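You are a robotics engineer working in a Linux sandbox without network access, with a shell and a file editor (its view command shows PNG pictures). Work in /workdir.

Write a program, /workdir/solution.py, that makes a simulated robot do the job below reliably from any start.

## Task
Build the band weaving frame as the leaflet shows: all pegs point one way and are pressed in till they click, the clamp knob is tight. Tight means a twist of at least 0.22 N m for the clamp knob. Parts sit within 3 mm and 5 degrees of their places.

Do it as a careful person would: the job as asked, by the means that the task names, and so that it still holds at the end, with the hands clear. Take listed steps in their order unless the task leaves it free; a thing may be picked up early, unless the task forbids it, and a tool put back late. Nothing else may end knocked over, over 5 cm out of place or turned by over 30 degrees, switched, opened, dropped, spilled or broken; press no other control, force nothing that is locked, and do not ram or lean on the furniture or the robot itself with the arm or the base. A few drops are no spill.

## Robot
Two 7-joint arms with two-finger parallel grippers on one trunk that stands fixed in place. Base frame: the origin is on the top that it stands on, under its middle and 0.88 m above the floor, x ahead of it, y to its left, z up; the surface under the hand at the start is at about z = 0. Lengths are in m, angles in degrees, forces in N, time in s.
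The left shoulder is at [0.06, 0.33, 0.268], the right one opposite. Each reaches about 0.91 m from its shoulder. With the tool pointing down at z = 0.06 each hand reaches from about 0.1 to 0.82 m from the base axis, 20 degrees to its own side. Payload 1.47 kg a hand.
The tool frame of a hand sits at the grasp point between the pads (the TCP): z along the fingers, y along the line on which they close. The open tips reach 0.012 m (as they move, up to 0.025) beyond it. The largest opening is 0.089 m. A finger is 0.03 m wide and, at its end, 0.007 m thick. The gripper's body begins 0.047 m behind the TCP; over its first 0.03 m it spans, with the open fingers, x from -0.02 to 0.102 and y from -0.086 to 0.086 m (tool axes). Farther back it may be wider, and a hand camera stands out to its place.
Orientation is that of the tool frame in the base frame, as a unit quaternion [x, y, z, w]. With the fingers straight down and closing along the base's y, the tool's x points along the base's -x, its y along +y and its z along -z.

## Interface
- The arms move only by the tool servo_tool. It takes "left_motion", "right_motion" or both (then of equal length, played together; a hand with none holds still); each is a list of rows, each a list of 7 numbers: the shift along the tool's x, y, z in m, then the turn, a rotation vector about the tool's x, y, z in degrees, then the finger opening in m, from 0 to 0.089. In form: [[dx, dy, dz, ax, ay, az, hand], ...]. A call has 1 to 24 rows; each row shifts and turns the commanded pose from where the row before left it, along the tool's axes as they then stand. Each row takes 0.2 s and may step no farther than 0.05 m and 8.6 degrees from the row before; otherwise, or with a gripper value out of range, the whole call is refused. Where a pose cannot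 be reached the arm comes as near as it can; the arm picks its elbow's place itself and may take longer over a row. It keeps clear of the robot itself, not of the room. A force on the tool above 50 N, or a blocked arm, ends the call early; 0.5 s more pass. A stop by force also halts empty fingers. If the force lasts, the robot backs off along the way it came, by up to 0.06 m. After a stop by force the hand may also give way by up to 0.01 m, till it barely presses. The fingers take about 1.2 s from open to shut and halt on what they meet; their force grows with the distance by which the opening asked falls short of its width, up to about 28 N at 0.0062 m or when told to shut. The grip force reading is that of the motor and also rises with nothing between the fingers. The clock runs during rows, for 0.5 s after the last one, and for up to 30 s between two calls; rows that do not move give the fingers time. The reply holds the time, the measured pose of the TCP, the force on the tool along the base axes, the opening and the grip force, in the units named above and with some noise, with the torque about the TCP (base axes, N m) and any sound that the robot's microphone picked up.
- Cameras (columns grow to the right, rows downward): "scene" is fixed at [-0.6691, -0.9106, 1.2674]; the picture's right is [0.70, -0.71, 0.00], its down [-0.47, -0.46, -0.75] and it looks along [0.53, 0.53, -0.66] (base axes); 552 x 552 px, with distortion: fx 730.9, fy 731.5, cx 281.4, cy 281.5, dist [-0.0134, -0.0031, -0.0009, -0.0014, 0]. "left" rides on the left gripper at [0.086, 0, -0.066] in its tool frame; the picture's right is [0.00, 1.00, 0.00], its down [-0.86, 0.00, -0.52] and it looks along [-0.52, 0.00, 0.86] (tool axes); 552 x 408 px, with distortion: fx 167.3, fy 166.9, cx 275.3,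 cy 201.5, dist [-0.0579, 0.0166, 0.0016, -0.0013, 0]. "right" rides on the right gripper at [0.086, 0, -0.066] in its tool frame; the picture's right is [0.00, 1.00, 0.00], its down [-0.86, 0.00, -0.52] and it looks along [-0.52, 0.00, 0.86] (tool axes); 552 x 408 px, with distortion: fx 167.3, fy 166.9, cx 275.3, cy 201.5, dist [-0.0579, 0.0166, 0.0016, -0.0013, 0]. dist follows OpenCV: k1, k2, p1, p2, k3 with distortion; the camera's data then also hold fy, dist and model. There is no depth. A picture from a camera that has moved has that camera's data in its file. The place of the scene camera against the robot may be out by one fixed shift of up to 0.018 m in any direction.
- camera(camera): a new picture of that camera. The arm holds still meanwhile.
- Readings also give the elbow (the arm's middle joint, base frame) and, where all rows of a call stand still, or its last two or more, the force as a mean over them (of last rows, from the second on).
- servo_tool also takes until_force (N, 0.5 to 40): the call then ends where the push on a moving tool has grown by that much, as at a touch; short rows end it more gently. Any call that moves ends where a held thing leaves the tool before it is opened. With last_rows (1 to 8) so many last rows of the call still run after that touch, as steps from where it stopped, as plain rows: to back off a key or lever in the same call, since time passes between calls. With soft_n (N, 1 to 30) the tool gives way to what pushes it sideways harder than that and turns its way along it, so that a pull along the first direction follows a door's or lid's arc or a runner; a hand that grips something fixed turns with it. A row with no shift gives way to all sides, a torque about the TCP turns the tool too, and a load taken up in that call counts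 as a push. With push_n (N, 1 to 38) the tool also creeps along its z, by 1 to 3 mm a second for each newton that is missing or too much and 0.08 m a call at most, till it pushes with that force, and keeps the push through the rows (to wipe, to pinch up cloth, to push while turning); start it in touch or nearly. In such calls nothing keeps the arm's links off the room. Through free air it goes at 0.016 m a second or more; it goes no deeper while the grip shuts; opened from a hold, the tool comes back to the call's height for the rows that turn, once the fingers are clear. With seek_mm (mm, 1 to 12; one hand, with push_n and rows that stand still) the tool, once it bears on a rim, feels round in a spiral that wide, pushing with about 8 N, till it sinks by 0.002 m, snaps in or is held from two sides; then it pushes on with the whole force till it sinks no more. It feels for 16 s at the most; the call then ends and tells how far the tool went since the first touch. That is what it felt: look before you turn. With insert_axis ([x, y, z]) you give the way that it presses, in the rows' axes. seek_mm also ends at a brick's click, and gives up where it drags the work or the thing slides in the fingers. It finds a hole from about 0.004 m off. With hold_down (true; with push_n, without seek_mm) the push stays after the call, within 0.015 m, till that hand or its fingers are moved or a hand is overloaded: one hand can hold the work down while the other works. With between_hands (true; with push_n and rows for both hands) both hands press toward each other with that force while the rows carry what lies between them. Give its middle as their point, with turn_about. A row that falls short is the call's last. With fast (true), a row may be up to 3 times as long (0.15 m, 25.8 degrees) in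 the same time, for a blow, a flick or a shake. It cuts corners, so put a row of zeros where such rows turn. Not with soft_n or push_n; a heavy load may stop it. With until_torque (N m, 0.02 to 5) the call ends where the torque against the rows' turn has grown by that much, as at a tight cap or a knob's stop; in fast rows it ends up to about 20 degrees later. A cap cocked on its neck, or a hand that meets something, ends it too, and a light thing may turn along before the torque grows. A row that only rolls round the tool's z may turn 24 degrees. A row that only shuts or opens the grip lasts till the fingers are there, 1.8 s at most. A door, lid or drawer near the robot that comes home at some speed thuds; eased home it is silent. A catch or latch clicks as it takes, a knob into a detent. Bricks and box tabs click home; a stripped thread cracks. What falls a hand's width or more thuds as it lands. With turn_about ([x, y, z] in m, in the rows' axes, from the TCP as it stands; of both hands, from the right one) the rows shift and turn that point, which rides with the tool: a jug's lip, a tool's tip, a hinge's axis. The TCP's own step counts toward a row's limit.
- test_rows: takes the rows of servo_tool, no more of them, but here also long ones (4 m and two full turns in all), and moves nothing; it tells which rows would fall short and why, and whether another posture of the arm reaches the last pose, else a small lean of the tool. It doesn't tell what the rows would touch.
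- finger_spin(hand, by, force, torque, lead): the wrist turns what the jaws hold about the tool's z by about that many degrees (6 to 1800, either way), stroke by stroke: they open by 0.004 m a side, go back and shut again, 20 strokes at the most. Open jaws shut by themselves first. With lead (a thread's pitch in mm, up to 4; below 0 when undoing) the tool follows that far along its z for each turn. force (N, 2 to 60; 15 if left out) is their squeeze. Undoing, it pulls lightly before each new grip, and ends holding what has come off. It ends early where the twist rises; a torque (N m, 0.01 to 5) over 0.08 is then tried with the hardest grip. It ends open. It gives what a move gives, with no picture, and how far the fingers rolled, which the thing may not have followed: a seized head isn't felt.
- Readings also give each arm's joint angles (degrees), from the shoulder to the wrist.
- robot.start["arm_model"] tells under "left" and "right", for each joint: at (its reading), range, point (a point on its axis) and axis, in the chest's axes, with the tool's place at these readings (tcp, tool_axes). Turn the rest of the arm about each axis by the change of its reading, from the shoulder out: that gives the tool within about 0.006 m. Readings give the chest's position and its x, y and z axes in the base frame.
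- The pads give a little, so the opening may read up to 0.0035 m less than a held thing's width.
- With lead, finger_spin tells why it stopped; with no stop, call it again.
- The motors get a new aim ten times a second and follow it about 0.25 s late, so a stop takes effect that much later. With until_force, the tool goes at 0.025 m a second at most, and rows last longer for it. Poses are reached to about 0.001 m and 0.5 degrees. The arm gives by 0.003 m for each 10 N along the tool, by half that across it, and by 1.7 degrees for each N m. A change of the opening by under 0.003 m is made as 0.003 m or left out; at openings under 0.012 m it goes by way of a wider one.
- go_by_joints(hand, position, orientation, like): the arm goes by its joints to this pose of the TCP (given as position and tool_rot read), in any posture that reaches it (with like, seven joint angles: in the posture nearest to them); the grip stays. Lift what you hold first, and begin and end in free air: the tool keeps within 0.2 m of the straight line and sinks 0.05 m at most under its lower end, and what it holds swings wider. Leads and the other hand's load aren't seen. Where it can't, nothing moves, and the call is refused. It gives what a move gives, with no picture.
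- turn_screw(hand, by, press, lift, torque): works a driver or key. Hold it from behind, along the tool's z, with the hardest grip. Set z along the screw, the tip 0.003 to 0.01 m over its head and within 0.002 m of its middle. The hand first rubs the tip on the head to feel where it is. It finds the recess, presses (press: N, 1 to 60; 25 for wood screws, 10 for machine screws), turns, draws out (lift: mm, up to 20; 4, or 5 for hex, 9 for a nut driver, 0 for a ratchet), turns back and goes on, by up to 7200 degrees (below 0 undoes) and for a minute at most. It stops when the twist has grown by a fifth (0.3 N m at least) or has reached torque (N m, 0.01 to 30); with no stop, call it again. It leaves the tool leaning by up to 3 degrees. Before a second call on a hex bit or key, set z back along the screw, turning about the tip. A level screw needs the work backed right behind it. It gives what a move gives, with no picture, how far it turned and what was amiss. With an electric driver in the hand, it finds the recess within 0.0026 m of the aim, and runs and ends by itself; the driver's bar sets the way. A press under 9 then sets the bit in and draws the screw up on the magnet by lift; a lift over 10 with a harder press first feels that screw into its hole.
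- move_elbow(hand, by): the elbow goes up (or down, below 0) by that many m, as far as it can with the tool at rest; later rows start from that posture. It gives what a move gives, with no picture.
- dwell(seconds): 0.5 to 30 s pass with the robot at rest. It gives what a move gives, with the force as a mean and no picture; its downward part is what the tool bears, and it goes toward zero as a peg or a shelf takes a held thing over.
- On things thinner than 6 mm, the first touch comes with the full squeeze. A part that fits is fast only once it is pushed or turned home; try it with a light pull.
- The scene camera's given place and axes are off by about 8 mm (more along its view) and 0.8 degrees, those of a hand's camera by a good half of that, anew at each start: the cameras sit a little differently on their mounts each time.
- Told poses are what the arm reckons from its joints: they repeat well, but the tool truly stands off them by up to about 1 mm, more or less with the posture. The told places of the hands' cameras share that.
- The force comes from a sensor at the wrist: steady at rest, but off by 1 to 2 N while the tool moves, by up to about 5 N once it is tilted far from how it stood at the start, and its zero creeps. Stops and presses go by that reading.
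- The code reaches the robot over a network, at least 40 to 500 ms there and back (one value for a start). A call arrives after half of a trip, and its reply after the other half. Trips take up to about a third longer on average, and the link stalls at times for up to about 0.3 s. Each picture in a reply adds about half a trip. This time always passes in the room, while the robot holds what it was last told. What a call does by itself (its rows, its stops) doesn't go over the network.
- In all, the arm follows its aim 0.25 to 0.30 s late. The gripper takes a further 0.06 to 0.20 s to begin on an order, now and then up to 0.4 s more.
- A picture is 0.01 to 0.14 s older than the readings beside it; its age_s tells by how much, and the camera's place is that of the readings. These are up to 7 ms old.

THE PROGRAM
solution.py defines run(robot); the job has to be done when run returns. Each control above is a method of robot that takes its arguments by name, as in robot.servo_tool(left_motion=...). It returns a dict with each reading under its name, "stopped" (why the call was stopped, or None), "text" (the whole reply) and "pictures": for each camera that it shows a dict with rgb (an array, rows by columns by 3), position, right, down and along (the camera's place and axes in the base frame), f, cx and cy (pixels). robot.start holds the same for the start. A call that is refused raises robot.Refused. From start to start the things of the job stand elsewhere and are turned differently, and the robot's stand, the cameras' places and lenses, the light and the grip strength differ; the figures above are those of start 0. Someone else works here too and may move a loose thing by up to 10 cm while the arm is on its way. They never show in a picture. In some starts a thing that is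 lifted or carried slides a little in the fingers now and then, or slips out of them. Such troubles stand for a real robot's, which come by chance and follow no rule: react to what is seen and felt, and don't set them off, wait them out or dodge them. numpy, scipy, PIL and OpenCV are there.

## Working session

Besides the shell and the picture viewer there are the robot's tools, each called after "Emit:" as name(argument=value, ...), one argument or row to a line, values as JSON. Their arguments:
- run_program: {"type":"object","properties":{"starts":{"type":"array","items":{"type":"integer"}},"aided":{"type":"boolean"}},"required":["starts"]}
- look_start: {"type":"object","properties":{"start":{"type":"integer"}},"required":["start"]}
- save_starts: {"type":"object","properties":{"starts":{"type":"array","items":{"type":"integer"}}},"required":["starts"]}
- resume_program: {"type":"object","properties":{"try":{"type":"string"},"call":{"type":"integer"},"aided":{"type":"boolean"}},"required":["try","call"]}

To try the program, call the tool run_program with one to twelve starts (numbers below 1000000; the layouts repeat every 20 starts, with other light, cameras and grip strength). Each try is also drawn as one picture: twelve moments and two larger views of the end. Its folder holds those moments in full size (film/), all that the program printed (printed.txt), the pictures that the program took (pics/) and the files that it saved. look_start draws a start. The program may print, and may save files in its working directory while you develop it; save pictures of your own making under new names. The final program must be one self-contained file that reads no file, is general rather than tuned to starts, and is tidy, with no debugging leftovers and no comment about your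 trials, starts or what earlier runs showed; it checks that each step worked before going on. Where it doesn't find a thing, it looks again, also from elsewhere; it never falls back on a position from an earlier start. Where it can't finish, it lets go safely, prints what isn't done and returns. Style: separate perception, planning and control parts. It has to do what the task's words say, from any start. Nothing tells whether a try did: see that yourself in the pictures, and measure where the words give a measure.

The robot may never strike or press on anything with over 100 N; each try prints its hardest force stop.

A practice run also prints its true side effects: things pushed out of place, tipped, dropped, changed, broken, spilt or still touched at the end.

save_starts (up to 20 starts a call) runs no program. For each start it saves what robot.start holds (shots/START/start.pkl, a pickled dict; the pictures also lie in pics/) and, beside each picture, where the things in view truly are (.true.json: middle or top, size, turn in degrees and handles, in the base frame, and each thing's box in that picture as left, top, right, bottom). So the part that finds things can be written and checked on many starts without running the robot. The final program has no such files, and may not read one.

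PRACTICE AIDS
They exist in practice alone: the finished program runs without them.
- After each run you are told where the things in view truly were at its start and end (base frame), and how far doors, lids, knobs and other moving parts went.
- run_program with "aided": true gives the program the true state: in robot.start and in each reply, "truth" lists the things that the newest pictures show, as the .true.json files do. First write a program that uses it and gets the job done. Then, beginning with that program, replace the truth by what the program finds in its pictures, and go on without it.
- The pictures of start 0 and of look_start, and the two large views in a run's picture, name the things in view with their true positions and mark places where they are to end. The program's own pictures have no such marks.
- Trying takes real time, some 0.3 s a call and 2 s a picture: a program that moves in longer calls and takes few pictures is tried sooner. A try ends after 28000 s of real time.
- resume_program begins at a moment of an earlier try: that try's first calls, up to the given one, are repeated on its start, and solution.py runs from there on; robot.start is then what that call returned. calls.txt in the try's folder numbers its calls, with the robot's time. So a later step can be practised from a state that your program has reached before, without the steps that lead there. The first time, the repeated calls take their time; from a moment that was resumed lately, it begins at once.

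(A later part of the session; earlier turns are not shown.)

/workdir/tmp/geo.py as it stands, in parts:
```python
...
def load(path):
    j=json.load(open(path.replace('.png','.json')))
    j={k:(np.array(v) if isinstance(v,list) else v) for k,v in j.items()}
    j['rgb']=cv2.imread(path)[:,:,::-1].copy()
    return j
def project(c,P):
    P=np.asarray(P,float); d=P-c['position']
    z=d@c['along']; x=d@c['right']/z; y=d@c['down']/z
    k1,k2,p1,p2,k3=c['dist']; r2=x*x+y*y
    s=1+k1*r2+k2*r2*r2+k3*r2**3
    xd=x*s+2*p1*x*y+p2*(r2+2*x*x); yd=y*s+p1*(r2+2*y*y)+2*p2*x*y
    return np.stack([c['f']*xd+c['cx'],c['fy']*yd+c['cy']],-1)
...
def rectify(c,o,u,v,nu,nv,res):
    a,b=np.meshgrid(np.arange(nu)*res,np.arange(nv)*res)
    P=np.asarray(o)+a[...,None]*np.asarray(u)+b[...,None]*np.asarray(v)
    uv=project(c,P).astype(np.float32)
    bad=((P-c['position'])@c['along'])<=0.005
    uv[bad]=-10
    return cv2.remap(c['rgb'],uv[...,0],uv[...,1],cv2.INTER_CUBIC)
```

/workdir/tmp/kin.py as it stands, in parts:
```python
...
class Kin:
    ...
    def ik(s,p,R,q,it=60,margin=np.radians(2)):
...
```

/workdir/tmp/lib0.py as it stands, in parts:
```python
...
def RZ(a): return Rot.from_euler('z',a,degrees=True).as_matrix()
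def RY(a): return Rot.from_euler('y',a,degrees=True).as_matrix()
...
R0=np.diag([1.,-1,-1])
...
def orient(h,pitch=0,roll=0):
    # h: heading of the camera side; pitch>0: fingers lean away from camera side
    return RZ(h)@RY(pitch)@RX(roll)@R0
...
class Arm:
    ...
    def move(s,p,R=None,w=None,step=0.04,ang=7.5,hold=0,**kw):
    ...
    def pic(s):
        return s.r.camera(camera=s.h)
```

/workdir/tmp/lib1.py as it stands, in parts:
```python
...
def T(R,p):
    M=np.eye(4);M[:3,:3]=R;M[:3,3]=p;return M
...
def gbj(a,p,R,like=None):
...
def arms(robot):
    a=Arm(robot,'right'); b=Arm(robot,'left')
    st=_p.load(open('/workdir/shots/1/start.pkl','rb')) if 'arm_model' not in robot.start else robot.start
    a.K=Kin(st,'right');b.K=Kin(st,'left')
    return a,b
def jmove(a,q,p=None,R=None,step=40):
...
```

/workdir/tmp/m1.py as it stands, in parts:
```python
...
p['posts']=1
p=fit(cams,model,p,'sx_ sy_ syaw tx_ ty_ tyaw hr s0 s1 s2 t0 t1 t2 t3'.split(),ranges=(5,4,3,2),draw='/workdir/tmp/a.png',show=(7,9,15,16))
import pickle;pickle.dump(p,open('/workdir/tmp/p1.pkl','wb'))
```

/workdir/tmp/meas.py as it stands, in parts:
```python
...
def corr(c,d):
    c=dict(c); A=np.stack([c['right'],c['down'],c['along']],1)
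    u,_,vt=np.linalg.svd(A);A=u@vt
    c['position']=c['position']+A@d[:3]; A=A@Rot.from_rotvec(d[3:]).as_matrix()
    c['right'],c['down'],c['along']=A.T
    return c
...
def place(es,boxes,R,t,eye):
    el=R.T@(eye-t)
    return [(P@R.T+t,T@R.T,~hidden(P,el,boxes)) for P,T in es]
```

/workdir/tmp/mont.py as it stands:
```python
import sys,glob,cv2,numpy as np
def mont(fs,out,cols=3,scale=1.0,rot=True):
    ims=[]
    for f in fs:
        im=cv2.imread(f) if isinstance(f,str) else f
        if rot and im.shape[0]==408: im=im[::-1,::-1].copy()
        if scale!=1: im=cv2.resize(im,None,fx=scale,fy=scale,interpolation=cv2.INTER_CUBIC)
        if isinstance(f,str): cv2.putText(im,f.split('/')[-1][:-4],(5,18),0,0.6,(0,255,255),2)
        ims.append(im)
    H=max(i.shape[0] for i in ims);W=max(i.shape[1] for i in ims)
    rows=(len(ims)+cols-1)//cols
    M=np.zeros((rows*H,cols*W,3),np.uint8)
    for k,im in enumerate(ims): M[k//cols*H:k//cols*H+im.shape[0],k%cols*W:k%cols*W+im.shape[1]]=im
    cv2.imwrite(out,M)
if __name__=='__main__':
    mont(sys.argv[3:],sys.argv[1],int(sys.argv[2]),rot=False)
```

```bash
cd /workdir
cat > tmp/exp.py <<'EOF'
def run(robot):
    a,b=arms(robot)
    import json
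    def test(arm,p,R):
        rows=[[*(arm.R.T@(np.array(p)-arm.p)).tolist(),*Rot.from_matrix(arm.R.T@R).as_rotvec(degrees=True).tolist(),0.05]]
        r=robot.test_rows(**{arm.h+'_motion':rows});print(arm.h,p,{k:v for k,v in r.items() if k!='pictures'})
    test(a,[0.3,-0.2,0.1],orient(0))
    test(a,[0.2,0.274,0.1],orient(0))
    test(a,[0.1,0.0,0.1],orient(0))
    test(a,[0.18,-0.33,0.05],orient(0))
    test(a,[0.33,0.3,0.3],orient(0))
    print(json.dumps(robot.start['arm_model']))
    print(robot.start.keys())
EOF
cat tmp/kin.py tmp/lib0.py tmp/lib1.py tmp/exp.py > solution.py
```

```text
(no output)
```

Emit:
run_program(
  starts=[1],
)

```text
start 1: the program ran to its end; ended at 0 s after 5 calls; force stops 0; side effects: none; picture: runs/017_start1/film.png
truly, at the start (base frame, m): weaving frame base middle [0.28, -0.025, 0.053], turned 82.0 degrees; short frame post middle [0.208, -0.236, 0.01], turned -83.0 degrees; tall frame post middle [0.275, -0.324, 0.01], turned -81.0 degrees; tension block middle [0.314, 0.216, 0.031], turned -89.0 degrees; brass washer middle [0.2, 0.274, 0.019], turned -89.0 degrees; warp peg middle [0.209, 0.425, 0.024], turned -89.0 degrees; dark heddle peg middle [0.209, 0.379, 0.024], turned -89.0 degrees; warp peg middle [0.21, 0.333, 0.024], turned -89.0 degrees; warp peg middle [0.329, 0.427, 0.024], turned -89.0 degrees; warp peg middle [0.329, 0.381, 0.024], turned -89.0 degrees; warp peg middle [0.33, 0.335, 0.024], turned -89.0 degrees; warp peg middle [0.331, 0.289, 0.024], turned -89.0 degrees; clamp knob middle [0.201, 0.204, 0.018], turned -89.0 degrees; weaving frame leaflet middle [0.53, 0.045, 0.133], turned -90.0 degrees; stapler arm middle [0.252, 0.497, 0.041], turned to -0.0 degrees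 (shut 0.0, open 9.0); mount board card middle [0.45, 0.42, 0.002], turned -90.0 degrees
truly, at the end (base frame, m): weaving frame base middle [0.28, -0.025, 0.053], turned 82.0 degrees; short frame post middle [0.208, -0.236, 0.01], turned -83.0 degrees; tall frame post middle [0.275, -0.324, 0.01], turned -81.0 degrees; tension block middle [0.314, 0.216, 0.031], turned -89.0 degrees; brass washer middle [0.2, 0.274, 0.019], turned -89.0 degrees; warp peg middle [0.209, 0.425, 0.024], turned -89.0 degrees; dark heddle peg middle [0.209, 0.379, 0.024], turned -89.0 degrees; warp peg middle [0.21, 0.333, 0.024], turned -89.0 degrees; warp peg middle [0.329, 0.427, 0.024], turned -89.0 degrees; warp peg middle [0.329, 0.381, 0.024], turned -89.0 degrees; warp peg middle [0.33, 0.335, 0.024], turned -89.0 degrees; warp peg middle [0.331, 0.289, 0.024], turned -89.0 degrees; clamp knob middle [0.201, 0.204, 0.018], turned -89.0 degrees; weaving frame leaflet middle [0.53, 0.045, 0.133], turned -90.0 degrees; stapler arm middle [0.252, 0.497, 0.041], turned to -0.0 degrees (shut 0.0, open 9.0); mount board card middle [0.45, 0.42, 0.002], turned -90.0 degrees
truly, parts that move: stapler arm turns from 0 (shut) to 9 (open) degrees: -0 at the start, -0 to -0 on the way, -0 at the end
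ar posture reaches the last pose from here; it does with the tool turned by [-11.0, 11.0, 0.0] degrees about the base axes)'}
right [0.33, 0.3, 0.3] {'stopped': None, 'text': 'right hand would fall short: row 1 (row 1: the arm is stretched; short by 0.03 m and 20.0 degrees; no clear posture reaches the last pose from here; it does with the tool turned by [30.0, 0.0, 0.0] degrees about the base axes)', 'right hand would fall short': 'row 1 (row 1: the arm is stretched; short by 0.03 m and 20.0 degrees; no clear posture reaches the last pose from here; it does with the tool turned by [30.0, 0.0, 0.0] degrees about the base axes)'}
{"left": {"at": [-49.75, -19.59, 20.55, 119.33, 6.95, 79.38, 148.42], "range": [[-175.0, 175.0], [-116.0, 118.0], [-175.0, 175.0], [-3.0, 181.0], [-175.0, 175.0], [-95.0, 178.0], [-175.0, 175.0]], "point": [[0.06, 0.33, 0.0], [0.06, 0.33, 0.0], [-0.0035, 0.255, 0.2761], [0.0405, 0.2785, 0.2926], [0.3442, 0.4544, 0.3038], [0.3442, 0.4544, 0.3038], [0.4087, 0.494, 0.2066]], "axis": [[0.0, 0.0, -1.0], [-0.7633, 0.6461, 0.0], [0.2166, 0.2559, -0.9421], [-0.5011, 0.8574, 0.1177], [-0.8366, -0.5147, 0.1877], [-0.5242, 0.8516, -0.0011], [0.0023, 0.0027, 1.0]], "slides": [false, false, false, false, false, false, false], "tcp": [0.4084, 0.4936, 0.0568], "tool_axes": [[-1.0, -0.0005, 0.0023], [-0.0005, 1.0, -0.0027], [-0.0023, -0.0027, -1.0]]}, "right": {"at": [44.63, 4.54, 4.77, 94.78, -0.46, 80.62, -130.55], "range": [[-175.0, 175.0], [-116.0, 118.0], [-175.0, 175.0], [-3.0, 181.0], [-175.0, 175.0], [-95.0, 178.0], [-175.0, 175.0]], "point": [[0.06, -0.33, 0.0], [0.06, -0.33, 0.0], [0.0765, -0.3137, 0.2921], [0.1106, -0.2739, 0.288], [0.3389, -0.008, 0.3091], [0.3389, -0.008, 0.3091], [0.3885, 0.0498, 0.2122]], "axis": [[0.0, 0.0, 1.0], [-0.7025, 0.7116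, 0.0], [0.0564, 0.0557, 0.9969], [-0.759, 0.651, 0.0066], [0.6416, 0.7498, -0.1617], [-0.7599, 0.65, -0.0013], [0.0019, 0.0002, -1.0]], "slides": [false, false, false, false, false, false, false], "tcp": [0.3887, 0.0498, 0.0624], "tool_axes": [[-1.0, 0.0, -0.0019], [0.0, 1.0, 0.0002], [0.0019, 0.0002, -1.0]]}}
dict_keys(['stopped', 'text', 'time_s', 'left_position', 'left_tool_rot', 'left_ft_force', 'left_wrist_torque', 'left_width', 'left_grip_force', 'left_joint angles', 'left_elbow', 'right_position', 'right_tool_rot', 'right_ft_force', 'right_wrist_torque', 'right_width', 'right_grip_force', 'right_joint angles', 'right_elbow', 'chest position', 'chest axes', 'pictures', 'arm_model'])
```

```bash
cd /workdir; head -5 runs/017_start1/printed.txt | cut -c1-900
```

```text
right [0.3, -0.2, 0.1] {'stopped': None, 'text': 'every row is in reach', 'every row is in reach': ''}
right [0.2, 0.274, 0.1] {'stopped': None, 'text': 'right hand would fall short: row 1 (row 1: the arm would meet the other arm; short by 0.042 m and 20.0 degrees; no clear posture reaches the last pose from here; it does with the tool turned by [0.0, 15.0, 0.0] degrees about the base axes)', 'right hand would fall short': 'row 1 (row 1: the arm would meet the other arm; short by 0.042 m and 20.0 degrees; no clear posture reaches the last pose from here; it does with the tool turned by [0.0, 15.0, 0.0] degrees about the base axes)'}
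right [0.1, 0.0, 0.1] {'stopped': None, 'text': 'every row is in reach', 'every row is in reach': ''}
right [0.18, -0.33, 0.05] {'stopped': None, 'text': 'right hand would fall short: row 1 (row 1: joint 2, 4 at its end (1 is at the shoulder); short by 0.061 m and 21.0 degrees; no clear posture reaches the last pose from here; it does with the tool turned by [-11.0, 11.0, 0.0] degrees about the base axes)', 'right hand would fall short': 'row 1 (row 1: joint 2, 4 at its end (1 is at the shoulder); short by 0.061 m and 21.0 degrees; no clear posture reaches the last pose from here; it does with the tool turned by [-11.0, 11.0, 0.0] degrees about the base axes)'}
right [0.33, 0.3, 0.3] {'stopped': None, 'text': 'right hand would fall short: row 1 (row 1: the arm is stretched; short by 0.03 m and 20.0 degrees; no clear posture reaches the last pose from here; it does with the tool turned by [30.0, 0.0, 0.0] degrees about the base axes)', 'right hand would fall short': 'row 1 (row 1: the arm is stretched; short by 0.03 m and 20.0 degrees; no clear posture reaches the last pose from here; it does with the tool turned by [30.0, 0.0, 0.0] degrees about the base axes)'}
```

```bash
cd /workdir; cat > tmp/exp.py <<'EOF'
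def run(robot):
    a,b=arms(robot)
    log=[]
    def shot():
        r=b.pic();log.append((dict(a.last,pictures=None),r['pictures']['left']))
    jmove(a,[30,-20,0,120,0,80,30],[0.36,-0.12,0.22],orient(0))
    R=orient(-90,-55)
    R=orient(-90,0)@RY(0)
    R=RZ(-90)@RY(-121)@R0
    jmove(b,[40,-30,0,110,0,0,0],[0.36,0.2,0.40],orient(-90,-60))
    for p,Rb in (([0.36,0.06,0.27],RZ(90)@RY(59)@R0),):
        gbj(b,p,Rb)
    for h,w in ((0,0.089),(0,0.036),(0,0.016),(-90,0.016),(-90,0.04),(-90,0.089),(-135,0.04),(45,0.04),(90,0.04)):
        a.move(a.p,orient(h),w=w,hold=6);shot()
    pickle.dump(log,open('grip.pkl','wb'))
EOF
python3 - <<'EOF'
import sys,pickle;sys.path.insert(0,'/workdir/tmp')
from kin import *;from lib0 import *
s=pickle.load(open('/workdir/shots/1/start.pkl','rb'));K=Kin(s,'left')
rng=np.random.default_rng(0)
for R in (RZ(90)@RY(59)@R0,RZ(-90)@RY(-121)@R0, RZ(-90)@RY(-100)@R0):
  print(R@[-0.52,0,0.86],R@[0.086,0,-0.066],R[:,2])
  for p in ([0.36,0.05,0.27],[0.36,0.02,0.2],[0.36,0.0,0.33]):
    q,ok=K.ik(np.array(p),R,rng.uniform(K.lim[:,0],K.lim[:,1],(300,7)))
    q=q[ok];print(p,ok.sum(),np.degrees(q[np.argsort(abs(q[:,[0,2,4]]).sum(1))[:2]]).round().tolist())
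EOF
```

```text
[-2.23151204e-16 -1.00498368e+00  2.79425194e-03] [ 2.23968214e-17  1.00866316e-01 -3.97238749e-02] [-1.90329375e-16 -8.57167301e-01 -5.15038075e-01]
[0.36, 0.05, 0.27] 145 [[2.0, -27.0, 15.0, 150.0, 76.0, 65.0, 64.0], [-2.0, -27.0, 19.0, 150.0, 77.0, 66.0, 64.0]]
[0.36, 0.02, 0.2] 171 [[13.0, -14.0, 13.0, 151.0, 87.0, 53.0, 52.0], [12.0, -15.0, 14.0, 151.0, 87.0, 53.0, 52.0]]
[0.36, 0.0, 0.33] 146 [[28.0, -26.0, 1.0, 143.0, 70.0, 53.0, 78.0], [25.0, -26.0, 3.0, 143.0, 71.0, 54.0, 78.0]]
[ 2.23151204e-16 -1.00498368e+00 -2.79425194e-03] [-2.23968214e-17  1.00866316e-01  3.97238749e-02] [ 1.90329375e-16 -8.57167301e-01  5.15038075e-01]
[0.36, 0.05, 0.27] 129 [[1.0, 19.0, 5.0, 150.0, 102.0, 118.0, -168.0], [12.0, 19.0, -6.0, 150.0, 103.0, 121.0, -167.0]]
[0.36, 0.02, 0.2] 123 [[-11.0, 71.0, 30.0, 126.0, -91.0, -93.0, -14.0], [-11.0, 71.0, 30.0, 126.0, -91.0, -93.0, -14.0]]
[0.36, 0.0, 0.33] 122 [[-13.0, 48.0, 40.0, 136.0, -76.0, -93.0, -4.0], [-13.0, 48.0, 40.0, 136.0, -76.0, -93.0, -4.0]]
[ 2.08107247e-16 -9.37231720e-01 -3.62762599e-01] [-1.77482595e-17  7.99310550e-02  7.32326870e-02] [ 2.18671248e-16 -9.84807753e-01  1.73648178e-01]
[0.36, 0.05, 0.27] 177 [[-4.0, 33.0, 13.0, 142.0, -83.0, -92.0, 4.0], [-6.0, 34.0, 15.0, 142.0, -84.0, -91.0, 4.0]]
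[0.36, 0.02, 0.2] 169 [[3.0, 48.0, 11.0, 137.0, -80.0, -93.0, -6.0], [3.0, 48.0, 11.0, 137.0, -80.0, -93.0, -6.0]]
[0.36, 0.0, 0.33] 190 [[13.0, 22.0, 5.0, 140.0, -71.0, -93.0, 16.0], [12.0, 22.0, 5.0, 140.0, -72.0, -93.0, 16.0]]
```

```bash
cd /workdir; cat > tmp/exp.py <<'EOF'
def run(robot):
    a,b=arms(robot)
    log=[]
    def shot():
        r=b.pic();log.append((dict(a.last,pictures=None),r['pictures']['left']))
    jmove(a,[30,-20,0,120,0,80,30],[0.36,-0.16,0.21],orient(0))
    jmove(b,[28,-26,1,143,70,53,78],[0.36,0.01,0.39],orient(90,59))
    for h,w in ((0,0.089),(0,0.036),(0,0.016),(-90,0.016),(-90,0.04),(-90,0.089),(-135,0.04),(45,0.04),(90,0.04)):
        a.move(np.array([0.36,-0.16,0.21]),orient(h),w=w,hold=6);shot()
    pickle.dump(log,open('grip.pkl','wb'))
EOF
cat tmp/kin.py tmp/lib0.py tmp/lib1.py tmp/exp.py > solution.py
```

```text
(no output)
```

Emit:
run_program(
  starts=[1],
  aided=true,
)

```text
start 1: the program ran to its end; ended at 38 s after 26 calls; force stops 0; side effects: none; picture: runs/018_start1/film.png
truly, at the start (base frame, m): weaving frame base middle [0.28, -0.025, 0.053], turned 82.0 degrees; short frame post middle [0.208, -0.236, 0.01], turned -83.0 degrees; tall frame post middle [0.275, -0.324, 0.01], turned -81.0 degrees; tension block middle [0.314, 0.216, 0.031], turned -89.0 degrees; brass washer middle [0.2, 0.274, 0.019], turned -89.0 degrees; warp peg middle [0.209, 0.425, 0.024], turned -89.0 degrees; dark heddle peg middle [0.209, 0.379, 0.024], turned -89.0 degrees; warp peg middle [0.21, 0.333, 0.024], turned -89.0 degrees; warp peg middle [0.329, 0.427, 0.024], turned -89.0 degrees; warp peg middle [0.329, 0.381, 0.024], turned -89.0 degrees; warp peg middle [0.33, 0.335, 0.024],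 turned -89.0 degrees; warp peg middle [0.331, 0.289, 0.024], turned -89.0 degrees; clamp knob middle [0.201, 0.204, 0.018], turned -89.0 degrees; weaving frame leaflet middle [0.53, 0.045, 0.133], turned -90.0 degrees; stapler arm middle [0.252, 0.497, 0.041], turned to -0.0 degrees (shut 0.0, open 9.0); mount board card middle [0.45, 0.42, 0.002], turned -90.0 degrees
truly, at the end (base frame, m): weaving frame base middle [0.28, -0.025, 0.053], turned 82.0 degrees; short frame post middle [0.208, -0.236, 0.01], turned -83.0 degrees; tall frame post middle [0.275, -0.324, 0.01], turned -81.0 degrees; tension block middle [0.314, 0.216, 0.031], turned -89.0 degrees; brass washer middle [0.2, 0.274, 0.019], turned -89.0 degrees; warp peg middle [0.209, 0.425, 0.024], turned -89.0 degrees; dark heddle peg middle [0.209, 0.379, 0.024], turned -89.0 degrees; warp peg middle [0.21, 0.333, 0.024], turned -89.0 degrees; warp peg middle [0.329, 0.427, 0.024], turned -89.0 degrees; warp peg middle [0.329, 0.381, 0.024], turned -89.0 degrees; warp peg middle [0.33, 0.335, 0.024], turned -89.0 degrees; warp peg middle [0.331, 0.289, 0.024], turned -89.0 degrees; clamp knob middle [0.201, 0.204, 0.018], turned -89.0 degrees; rolled tape measure middle [0.39, -0.25, 0.009], turned 90.0 degrees; button blank middle [0.566, -0.203, 0.009], turned 90.0 degrees; weaving frame leaflet middle [0.53, 0.045, 0.133], turned -90.0 degrees
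truly, parts that move: stapler arm turns from 0 (shut) to 9 (open) degrees: -0 at the start, -0 to -0 on the way, -0 at the end
 j [0.394 0.007 0.312] [42.0, -1.0, 4.0, 104.0, -0.0, 77.0, -98.0] dev 0.9 None 1.4
 j [ 0.394 -0.036  0.29 ] [39.0, -7.0, 3.0, 114.0, -0.0, 73.0, -66.0] dev 0.6 None 1.4
 j [ 0.388 -0.08   0.266] [36.0, -12.0, 2.0, 124.0, -0.0, 69.0, -34.0] dev 0.9 None 1.4
 j [ 0.377 -0.121  0.239] [33.0, -18.0, 1.0, 133.0, -0.0, 65.0, -2.0] dev 1.1 None 1.4
 j [ 0.36 -0.16  0.21] [30.0, -23.0, -0.0, 143.0, -0.0, 61.0, 30.0] dev 0.4 None 1.4
 j [0.457 0.224 0.341] [-12.0, -25.0, 10.0, 128.0, 35.0, 69.0, 118.0] dev 0.2 None 8.7
 j [0.36 0.01 0.39] [26.0, -30.0, -0.0, 137.0, 64.0, 59.0, 87.0] dev 0.8 None 1.5
right -> [ 0.36 -0.16  0.21] err [ 1.  -0.2  0.7] 0.23 stop None [30.2, -23.2, -0.6, 142.6, -0.4, 60.5, 29.8] F [-0.2, 0.0, 0.1] w 0.0887
right -> [ 0.36 -0.16  0.21] err [-0.1  0.  -0.2] 0.51 stop None [30.3, -22.9, -0.8, 142.4, 0.0, 61.0, 29.3] F [0.0, -0.1, 0.0] w 0.036
right -> [ 0.36 -0.16  0.21] err [-0.2  0.  -0.2] 0.41 stop None [30.2, -23.4, -0.6, 142.9, -0.4, 60.4, 29.7] F [0.1, -0.2, 0.2] w 0.016
right -> [ 0.36 -0.16  0.21] err [-0.2  0.3  0.2] 0.23 stop None [13.6, -24.2, 14.7, 142.8, 6.8, 60.8, 114.0] F [0.0, -0.1, 0.1] w 0.016
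right -> [ 0.36 -0.16  0.21] err [-0.1  0.4  0.1] 0.4 stop None [13.5, -23.8, 14.8, 142.3, 6.6, 61.3, 114.2] F [-0.1, 0.0, 0.2] w 0.04
right -> [ 0.36 -0.16  0.21] err [ 0.5 -0.3  0.1] 0.28 stop None [13.5, -24.0, 14.4, 142.6, 7.0, 61.0, 113.6] F [0.1, -0.1, 0.1] w 0.0887
right -> [ 0.36 -0.16  0.21] err [-0.5 -0.6 -0.2] 0.41 stop None [6.9, -25.2, 20.5, 142.9, 10.2, 61.1, 155.6] F [-0.2, -0.1, 0.0] w 0.0395
right -> [ 0.36 -0.16  0.21] err [-0.4 -0.1  0.5] 0.36 stop None [37.2, -23.6, -6.9, 142.8, -3.5, 60.6, -12.5] F [0.0, 0.1, 0.0] w 0.0395
right -> [ 0.36 -0.16  0.21] err [-0.1 -0.5 -0.5] 0.51 stop None [44.2, -23.6, -13.7, 142.4, -5.9, 61.2, -55.6] F [0.0, -0.1, 0.1] w 0.0395
```

```bash
cd /workdir; cat > tmp/g1.py <<'EOF'
import sys,pickle;sys.path.insert(0,'/workdir/tmp')
from meas import *
from mont import mont
log=pickle.load(open('/workdir/runs/018_start1/grip.pkl','rb'))
ims=[]
for i in (0,2,3,4,5,8):
    r,c=log[i];c={k:np.array(v) if isinstance(v,list) else v for k,v in c.items()}
    c=corr(c,np.array([0,1.7,-4.5,9.7,-0.6,-2.9])*1e-3)
    p=np.array(r['right_position'])
    im=rectify(c,p+[0.13,0,0.27],[-1,0,0],[0,0,-1],520,620,0.0005)[:,:,::-1].copy()
    im=(255*(im/255.)**0.7).astype(np.uint8)
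    for x in range(-12,13,2):
        cv2.line(im,(260+x*20,0),(260+x*20,620),(0,0,255) if x==0 else (0,200,255),1) if x%4==0 else None
        cv2.putText(im,str(x),(250+x*20,615),0,0.4,(0,0,255))
    for z in range(-4,27,2):
        cv2.line(im,(0,540-z*20),(520,540-z*20),(0,0,255) if z==0 else (0,200,255),1) if z%4==0 else None
        cv2.putText(im,str(z),(0,540-z*20),0,0.4,(0,0,255))
    ims.append(im)
mont(ims,'/workdir/tmp/a.png',3,rot=False)
EOF
python3 tmp/g1.py
```

```text
(no output)
```

View /workdir/tmp/a.png

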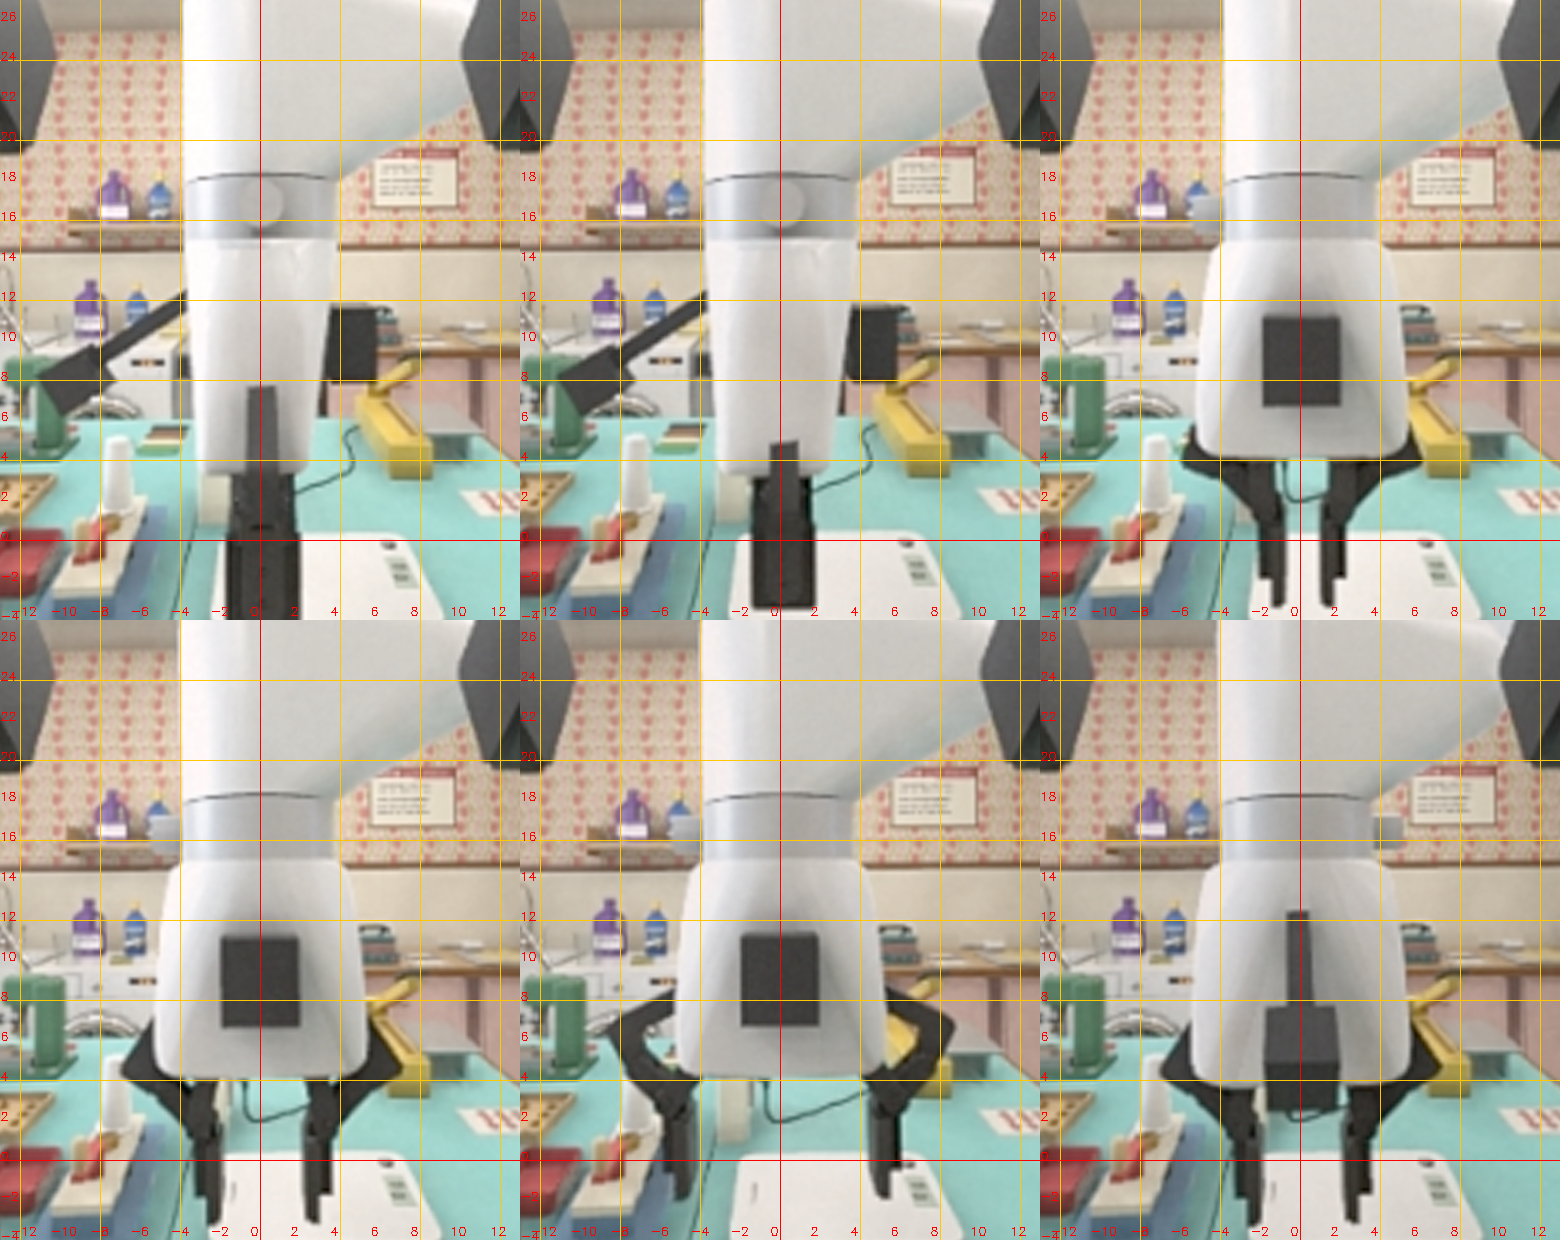

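```bash
cd /workdir
cat > src/00_head.py <<'EOF'
"""Builds the band weaving frame in the leaflet's order.

Sections: geometry, the parts, the robot's body, perception, planning, control, the job.
Poses are 4 x 4 matrices in the robot's base frame, lengths in m, angles in degrees.
"""
from dataclasses import dataclass, field
from itertools import product

import cv2
import numpy as np
from scipy import ndimage
from scipy.spatial.transform import Rotation


class Trouble(Exception):
    """A step did not work out; the text says what was seen or felt."""
EOF
cat > src/10_geometry.py <<'EOF'


# ======================================================================================
# Geometry
# ======================================================================================

UP = np.array([0.0, 0.0, 1.0])


def shift(*offset):
    pose = np.eye(4)
    pose[:3, 3] = np.ravel(offset)
    return pose


def spin(rotation_vector):
    """The pose that turns by a rotation vector given in radians."""
    pose = np.eye(4)
    pose[:3, :3] = cv2.Rodrigues(np.array(rotation_vector, float))[0]
    return pose


def turn(axis, degrees):
    return spin(np.radians(degrees) * np.eye(3)['xyz'.index(axis)])


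def flat(x, y, z, yaw):
    return shift(x, y, z) @ turn('z', yaw)


def aim(heading, lean=0.0):
    """A hand that points down, its camera toward heading, its wrist leaning that way."""
    return turn('z', heading) @ turn('y', lean) @ turn('x', 180)


def inverse(pose):
    back = np.eye(4)
    back[:3, :3] = pose[:3, :3].T
    back[:3, 3] = -pose[:3, :3].T @ pose[:3, 3]
    return back


def apply(pose, points):
    return np.asarray(points, float) @ pose[:3, :3].T + pose[:3, 3]


def place_of(pose):
    return pose[:3, 3].copy()


def placed(pose, point):
    """The same orientation at another place."""
    return shift(point - pose[:3, 3]) @ pose


def heading_of(vector):
    return float(np.degrees(np.arctan2(vector[1], vector[0])))


def yaw_of(pose):
    return heading_of(pose[:3, 0])


def wrap(degrees):
    return (degrees + 180.0) % 360.0 - 180.0


def unit(vectors):
    return vectors / (np.linalg.norm(vectors, axis=-1, keepdims=True) + 1e-12)


def turn_between(a, b):
    """The rotation vector in radians, along a's axes, that takes pose a to pose b."""
    return Rotation.from_matrix(a[:3, :3].T @ b[:3, :3]).as_rotvec()


def angle_between(a, b):
    return float(np.degrees(np.linalg.norm(turn_between(a, b))))


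def gap_between(a, b):
    return float(np.linalg.norm(a[:3, 3] - b[:3, 3]))


def blend(a, b, share):
    return placed(a @ spin(turn_between(a, b) * share), a[:3, 3] + (b[:3, 3] - a[:3, 3]) * share)


def grid(*axes):
    return np.array(list(product(*axes)), float)


def spaced(low, high, step):
    return np.linspace(low, high, max(2, int(np.ceil((high - low) / step)) + 1))


def box_distance(points, low, high):
    """Signed distance of points from an upright box."""
    out = np.maximum(low - points, points - high)
    return np.linalg.norm(np.maximum(out, 0), axis=-1) + np.minimum(out.max(-1), 0)
EOF
cat > src/30_body.py <<'EOF'


# ======================================================================================
# The robot's body: kinematics, and balls (x, y, z, radius) that enclose it
# ======================================================================================

HANDS = ('left', 'right')
WIDEST = 0.089

# Link number, then the ball about the right shoulder with all joints at zero.
LINK_BALLS = np.array([
    (0, 0, 0, -.245, .066), (0, 0, 0, -.19, .055), (0, 0, 0, -.13, .055),
    (1, 0, 0, -.07, .055), (1, 0, 0, 0, .06), (1, 0, .04, 0, .056),
    (2, 0, .08, 0, .054), (2, 0, .07, .06, .052), (2, 0, .04, .11, .052), (2, 0, 0, .16, .052),
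    (3, 0, 0, .21, .05), (3, .025, 0, .255, .05), (3, .052, 0, .293, .054),
    (4, .052, -.06, .293, .052), (4, .085, -.055, .25, .048), (4, .115, -.025, .2, .048),
    (4, .13, 0, .15, .048),
    (5, .13, 0, .1, .046), (5, .13, .03, .05, .044), (5, .13, .055, 0, .042),
    (5, .13, .055, -.05, .044),
    (6, .13, 0, -.05, .048), (6, .168, 0, -.05, .045), (6, .206, 0, -.04, .044),
    (6, .206, 0, -.075, .042), (6, .206, 0, -.105, .041),
    (7, .206, 0, -.135, .041)])

# The post that carries the scene's head, between the arms.
STAND_BALLS = np.array(
    [(0, 0, .02, .062), (0.01, 0, .07, .05), (.05, 0, .09, .035)]
    + [(-.17 * s, 0, .11 + .61 * s, .04) for s in np.linspace(0, 1, 15)]
    + [(-.15, y, z, .12) for y in (-.05, .05) for z in (.78, .9)])

HOUSING_BALLS = np.vstack([
    np.c_[grid((-.015, 0, .015), spaced(-.04, .04, .016), (-.058, -.076)), np.full(36, .013)],
    np.c_[grid((-.015, .015), (-.03, 0, .03), (-.1, -.125)), np.full(12, .023)],
    [(-.044, y, z, .016) for y in (-.007, .007) for z in (-.09, -.108)],
    [(x, y, z, .012) for x, z in ((.097, -.074), (.102, -.084), (.082, -.084), (.086, -.092))
     for y in (-.006, .006)],
    [(.068, 0, -.101, .009), (.052, 0, -.112, .009), (0, .047, -.165, .012),
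     (0, -.047, -.165, .012)]])


def finger_reach(width):
    """How far the finger tips lie beyond the TCP at this opening."""
    return 0.055 * np.sqrt(1 - (width / 0.11 - 0.164) ** 2) - 0.030


def finger_balls(width):
    tip, pad = finger_reach(width), width / 2
    elbow = np.array([0.048 + 0.36 * width, -0.039 - 3.4 * width ** 2])
    root = np.array([pad + 0.018, tip - 0.05])
    one = [(x, pad + .0035, tip - z, .0037) for x in (-.011, -.004, .004, .011)
           for z in (.0037, .011)]
    one += [(x, pad + .0065, tip - z, .007) for x in (-.008, .008) for z in (.02, .03, .04)]
    one += [(x, *root, .011) for x in (-.006, .006)]
    one += [(0, *(root + (elbow - root) * share), .009) for share in (0.5, 1.0)]
    one += [(0, (elbow[0] + .045) / 2, (elbow[1] - .085) / 2, .01)]
    return np.vstack([one, np.array(one) * (1, -1, 1, 1)])


class Chain:
    """One arm's kinematics, from the model that the robot tells; joints in degrees."""

    def __init__(self, start, hand):
        model = start['arm_model'][hand]
        chest = np.array(start['chest axes']).T
        self.hand = hand
        self.low, self.high = np.array(model['range'], float).T
        self.zero = np.array(model['at'], float)
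        self.points = np.array(model['point']) @ chest.T + start['chest position']
        self.axes = unit(np.array(model['axis']) @ chest.T)
        self.tool = shift(chest @ model['tcp'] + start['chest position'])
        self.tool[:3, :3] = Rotation.from_matrix(chest @ np.array(model['tool_axes']).T).as_matrix()
        self.shoulder = self.points[0]
        self.sense = np.sign(self.axes[0, 2])
        self.links = LINK_BALLS[:, 0].astype(int)
        at_zero = np.linalg.inv(self.frames(np.zeros(7))[0])[self.links]
        centres = LINK_BALLS[:, 1:4] * (1, self.sense, 1) + self.shoulder
        self.centres = np.einsum('nij,nj->ni', at_zero[:, :3, :3], centres) + at_zero[:, :3, 3]
        self.radii = LINK_BALLS[:, 4]

    def frames(self, joints):
        """How each link (0 is the foot) has moved from the told posture."""
        angles = np.radians(np.atleast_2d(joints) - self.zero)[..., None, None]
        cross = np.cross(np.eye(3), self.axes[:, None])
        steps = np.tile(np.eye(4), angles.shape[:2] + (1, 1))
        steps[..., :3, :3] += np.sin(angles) * cross + (1 - np.cos(angles)) * (cross @ cross)
        steps[..., :3, 3] = self.points - np.einsum('njab,jb->nja', steps[..., :3, :3], self.points)
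        frames = [np.broadcast_to(np.eye(4), steps[:, 0].shape)]
        for joint in range(7):
            frames.append(frames[-1] @ steps[:, joint])
        return np.stack(frames, 1)

    def pose(self, joints):
        return self.frames(joints)[0, 7] @ self.tool

    def body(self, joints):
        """The middles of the link balls and the tool's pose, for each posture."""
        frames = self.frames(joints)
        own = frames[:, self.links]
        centres = np.einsum('nkij,kj->nki', own[..., :3, :3], self.centres) + own[..., :3, 3]
        return centres, frames[:, 7] @ self.tool

    def solve(self, poses, joints, settle=True):
        """Joints for each pose from its seed, and whether they reach it.

        With settle, the elbow also drifts up over the line from the shoulder to the wrist.
        """
        joints = np.array(joints, float)
        low, high = self.low + JOINT_MARGIN, self.high - JOINT_MARGIN
        error = np.ones(len(joints))
        busy = np.arange(len(joints))
        for step in range(45):
            q, goal = joints[busy], poses[busy]
            frames = self.frames(q)
            tool = frames[:, 7] @ self.tool
            axes = np.einsum('njab,jb->nja', frames[:, :7, :3, :3], self.axes)
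            points = np.einsum('njab,jb->nja', frames[:, :7, :3, :3], self.points) + frames[:, :7, :3, 3]
            twist = Rotation.from_matrix(goal[:, :3, :3] @ tool[:, :3, :3].transpose(0, 2, 1)).as_rotvec()
            miss = np.hstack([goal[:, :3, 3] - tool[:, :3, 3], 0.3 * twist])
            error[busy] = abs(miss).max(1)
            jacobian = np.concatenate([np.cross(axes, tool[:, None, :3, 3] - points), 0.3 * axes], 2)
            drift = np.zeros_like(q)
            if settle and step < 20:
                drift[:, 2] = -0.3 * np.radians(q[:, 2])
            for _ in range(2):
                rest = miss - np.einsum('nja,nj->na', jacobian, drift)
                normal = jacobian.transpose(0, 2, 1) @ jacobian + 3e-4 * np.eye(6)
                move = drift + (jacobian @ np.linalg.solve(normal, rest[..., None]))[..., 0]
                free = ~(((q <= low) & (move < 0)) | ((q >= high) & (move > 0)))
                jacobian, drift = jacobian * free[..., None], drift * free
            move /= np.maximum(1, abs(move).max(1, keepdims=True) / 0.4)
            joints[busy] = np.clip(q + np.degrees(move), low, high)
            if not settle or step >= 20:
                busy = busy[error[busy] > 1e-4]
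            if not len(busy):
                break
        return joints, error < 5e-4

    def seeds(self, pose):
        """Postures to start from: the elbow up, the wrist bent either way."""
        wrist = apply(pose, (0, 0, -0.247)) - self.shoulder
        first = self.sense * heading_of(wrist)
        return [(first, -10, 0, 125, fifth, sixth, last)
                for fifth, sixth in ((0, 65), (70, 70), (-70, 70), (150, -50), (-150, -50))
                for last in (-110, 0, 110)]


JOINT_MARGIN = np.array([8, 6, 8, 4, 6, 6, 6], float)
EOF
cat > build.sh <<'EOF'
#!/bin/bash
cd /workdir; cat src/[0-9]*.py > sol.py; cp sol.py solution.py
EOF
chmod +x build.sh; cat src/[0-9]*.py > sol.py; cat > tmp/b1.py <<'EOF'
import sys,pickle;sys.path[:0]=['/workdir','/workdir/tmp']
from sol import *
import geo;from mont import mont
ims=[]
for i in map(int,sys.argv[1:]):
    s=pickle.load(open(f'/workdir/shots/{i}/start.pkl','rb'));c={k:np.array(v) if isinstance(v,list) else v for k,v in s['pictures']['scene'].items()}
    im=c['rgb'][:,:,::-1].copy()
    B=[STAND_BALLS]
    for h in HANDS:
        ch=Chain(s,h);C,T=ch.body(s[h+'_joint angles']);B.append(np.c_[C[0],ch.radii])
        g=np.vstack([HOUSING_BALLS,finger_balls(0.089)]);B.append(np.c_[apply(T[0],g[:,:3]),g[:,3]])
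    for b in np.vstack(B):
        z=(b[:3]-c['position'])@c['along']
        if z<0.1: continue
        u=geo.project(c,b[:3]);cv2.circle(im,tuple(np.round(u).astype(int).tolist()),int(b[3]/z*c['f']),(0,0,255),1,cv2.LINE_AA)
    ims.append(im)
mont(ims,'/workdir/tmp/a.png',3,rot=False)
EOF
python3 tmp/b1.py 0 1 2 3 5 7
```

```text
(no output)
```

View /workdir/tmp/a.png

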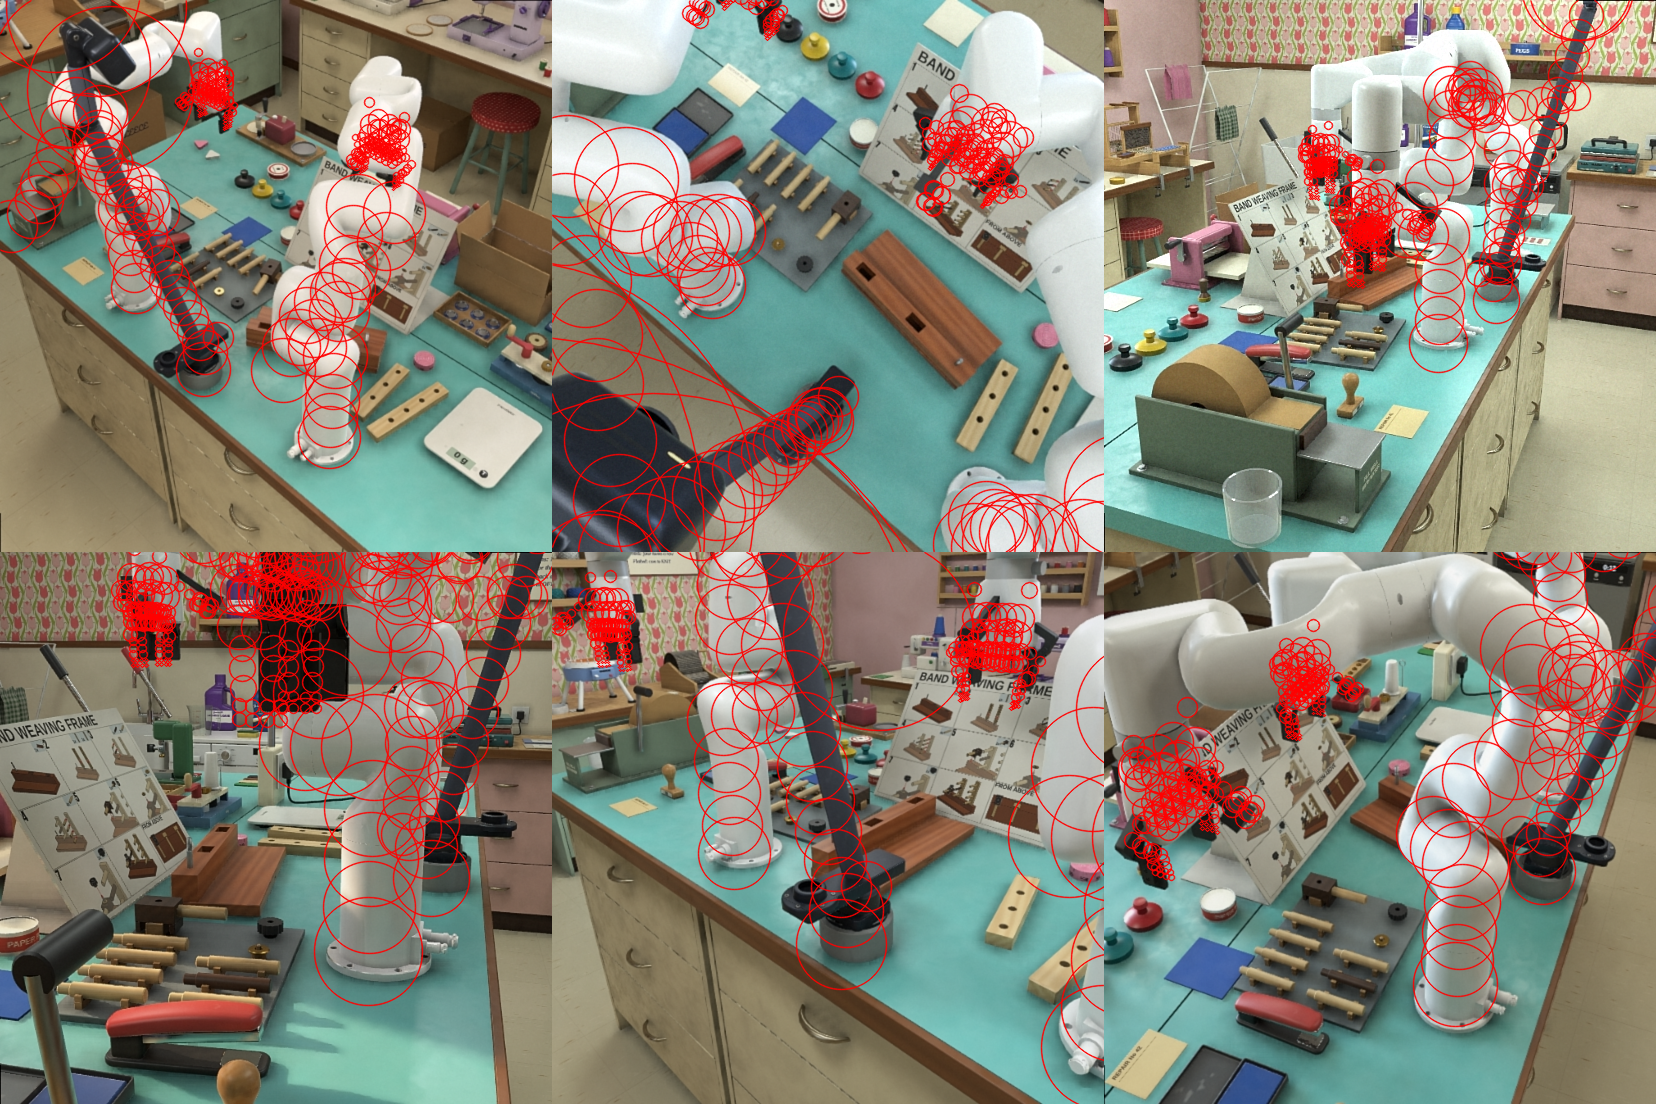

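```bash
cd /workdir; cat > tmp/b2.py <<'EOF'
import sys,pickle;sys.path[:0]=['/workdir','/workdir/tmp']
from sol import *
np.set_printoptions(precision=4,suppress=True)
s=pickle.load(open(f'/workdir/shots/1/start.pkl','rb'))
for h in HANDS:
    ch=Chain(s,h)
    for q in ([0]*7,[0,0,0,170,0,0,0]):
        F=ch.frames(q)[0]
        print(h,q)
        for j in range(7): print(apply(F[j],ch.points[j])-ch.shoulder,F[j][:3,:3]@ch.axes[j])
        print(ch.pose(q)[:3])
EOF
python3 tmp/b2.py
```

```text
left [0, 0, 0, 0, 0, 0, 0]
[0. 0. 0.] [ 0.  0. -1.]
[-0.  0.  0.] [-0.0005  1.      0.    ]
[-0.      0.      0.2931] [-0.  0. -1.]
[0.0525 0.0001 0.2931] [-0.0005  1.      0.    ]
[-0.0249 -0.      0.6356] [ 0.0001  0.     -1.    ]
[-0.0249 -0.      0.6356] [-0.0006  1.      0.    ]
[-0.1009 -0.      0.7325] [ 0.0002  0.     -1.    ]
[[-1.      0.0007 -0.0002 -0.0412]
 [-0.0007 -1.     -0.      0.3299]
 [-0.0002 -0.      1.      1.1502]]
left [0, 0, 0, 170, 0, 0, 0]
[0. 0. 0.] [ 0.  0. -1.]
[-0.  0.  0.] [-0.0005  1.      0.    ]
[-0.      0.      0.2931] [-0.  0. -1.]
[0.0525 0.0001 0.2931] [-0.0005  1.      0.    ]
[ 0.1883  0.0001 -0.0308] [-0.1737 -0.0001  0.9848]
[ 0.1883  0.0001 -0.0308] [-0.0004  1.      0.    ]
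[ 0.28    0.0002 -0.113 ] [-0.1738 -0.0001  0.9848]
[[ 0.9848  0.0003  0.1738  0.3657]
 [ 0.0003 -1.      0.0001  0.3301]
 [ 0.1738 -0.0001 -0.9848  0.0073]]
right [0, 0, 0, 0, 0, 0, 0]
[0. 0. 0.] [0. 0. 1.]
[0. 0. 0.] [-0.0004  1.      0.    ]
[-0.     0.     0.293] [0.0001 0.     1.    ]
[0.0526 0.     0.2931] [-0.0003  1.      0.    ]
[-0.0249 -0.      0.6355] [0.     0.0001 1.    ]
[-0.0249 -0.      0.6355] [-0.0003  1.     -0.    ]
[-0.101  -0.0001  0.7325] [-0.0001  0.      1.    ]
[[-1.      0.0005 -0.0001 -0.041 ]
 [-0.0005 -1.      0.     -0.3301]
 [-0.0001  0.      1.      1.1502]]
right [0, 0, 0, 170, 0, 0, 0]
[0. 0. 0.] [0. 0. 1.]
[0. 0. 0.] [-0.0004  1.      0.    ]
[-0.     0.     0.293] [0.0001 0.     1.    ]
[0.0526 0.     0.2931] [-0.0003  1.      0.    ]
[ 0.1883  0.     -0.0307] [ 0.1736  0.0001 -0.9848]
[ 0.1883  0.     -0.0307] [-0.0003  1.      0.0001]
[ 0.2801  0.0001 -0.113 ] [ 0.1737  0.0001 -0.9848]
[[ 0.9848  0.0002  0.1737  0.3662]
 [ 0.0002 -1.      0.0001 -0.33  ]
 [ 0.1737 -0.0001 -0.9848  0.0074]]
```

```bash
cd /workdir; sed -i 's/at_zero = np.linalg.inv(self.frames(np.zeros(7))\[0\])/at_zero = np.linalg.inv(self.frames(FOLDED)[0])/; s/^# Link number, then the ball about the right shoulder with all joints at zero./FOLDED = (0, 0, 0, 180, 0, 0, 0)\n\n# Link number, then the ball about the shoulder in the folded posture./; s/centres = LINK_BALLS\[:, 1:4\] \* (1, self.sense, 1) + self.shoulder/centres = LINK_BALLS[:, 1:4] + self.shoulder/' src/30_body.py; cat src/[0-9]*.py > sol.py; sed -i 's/    for b in np.vstack(B):/    for b in np.vstack(B):\n        if b[3]<0.03 or b[3]>0.1: continue/' tmp/b1.py; python3 tmp/b1.py 0 2 7 8 9 11
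```

```text
(no output)
```

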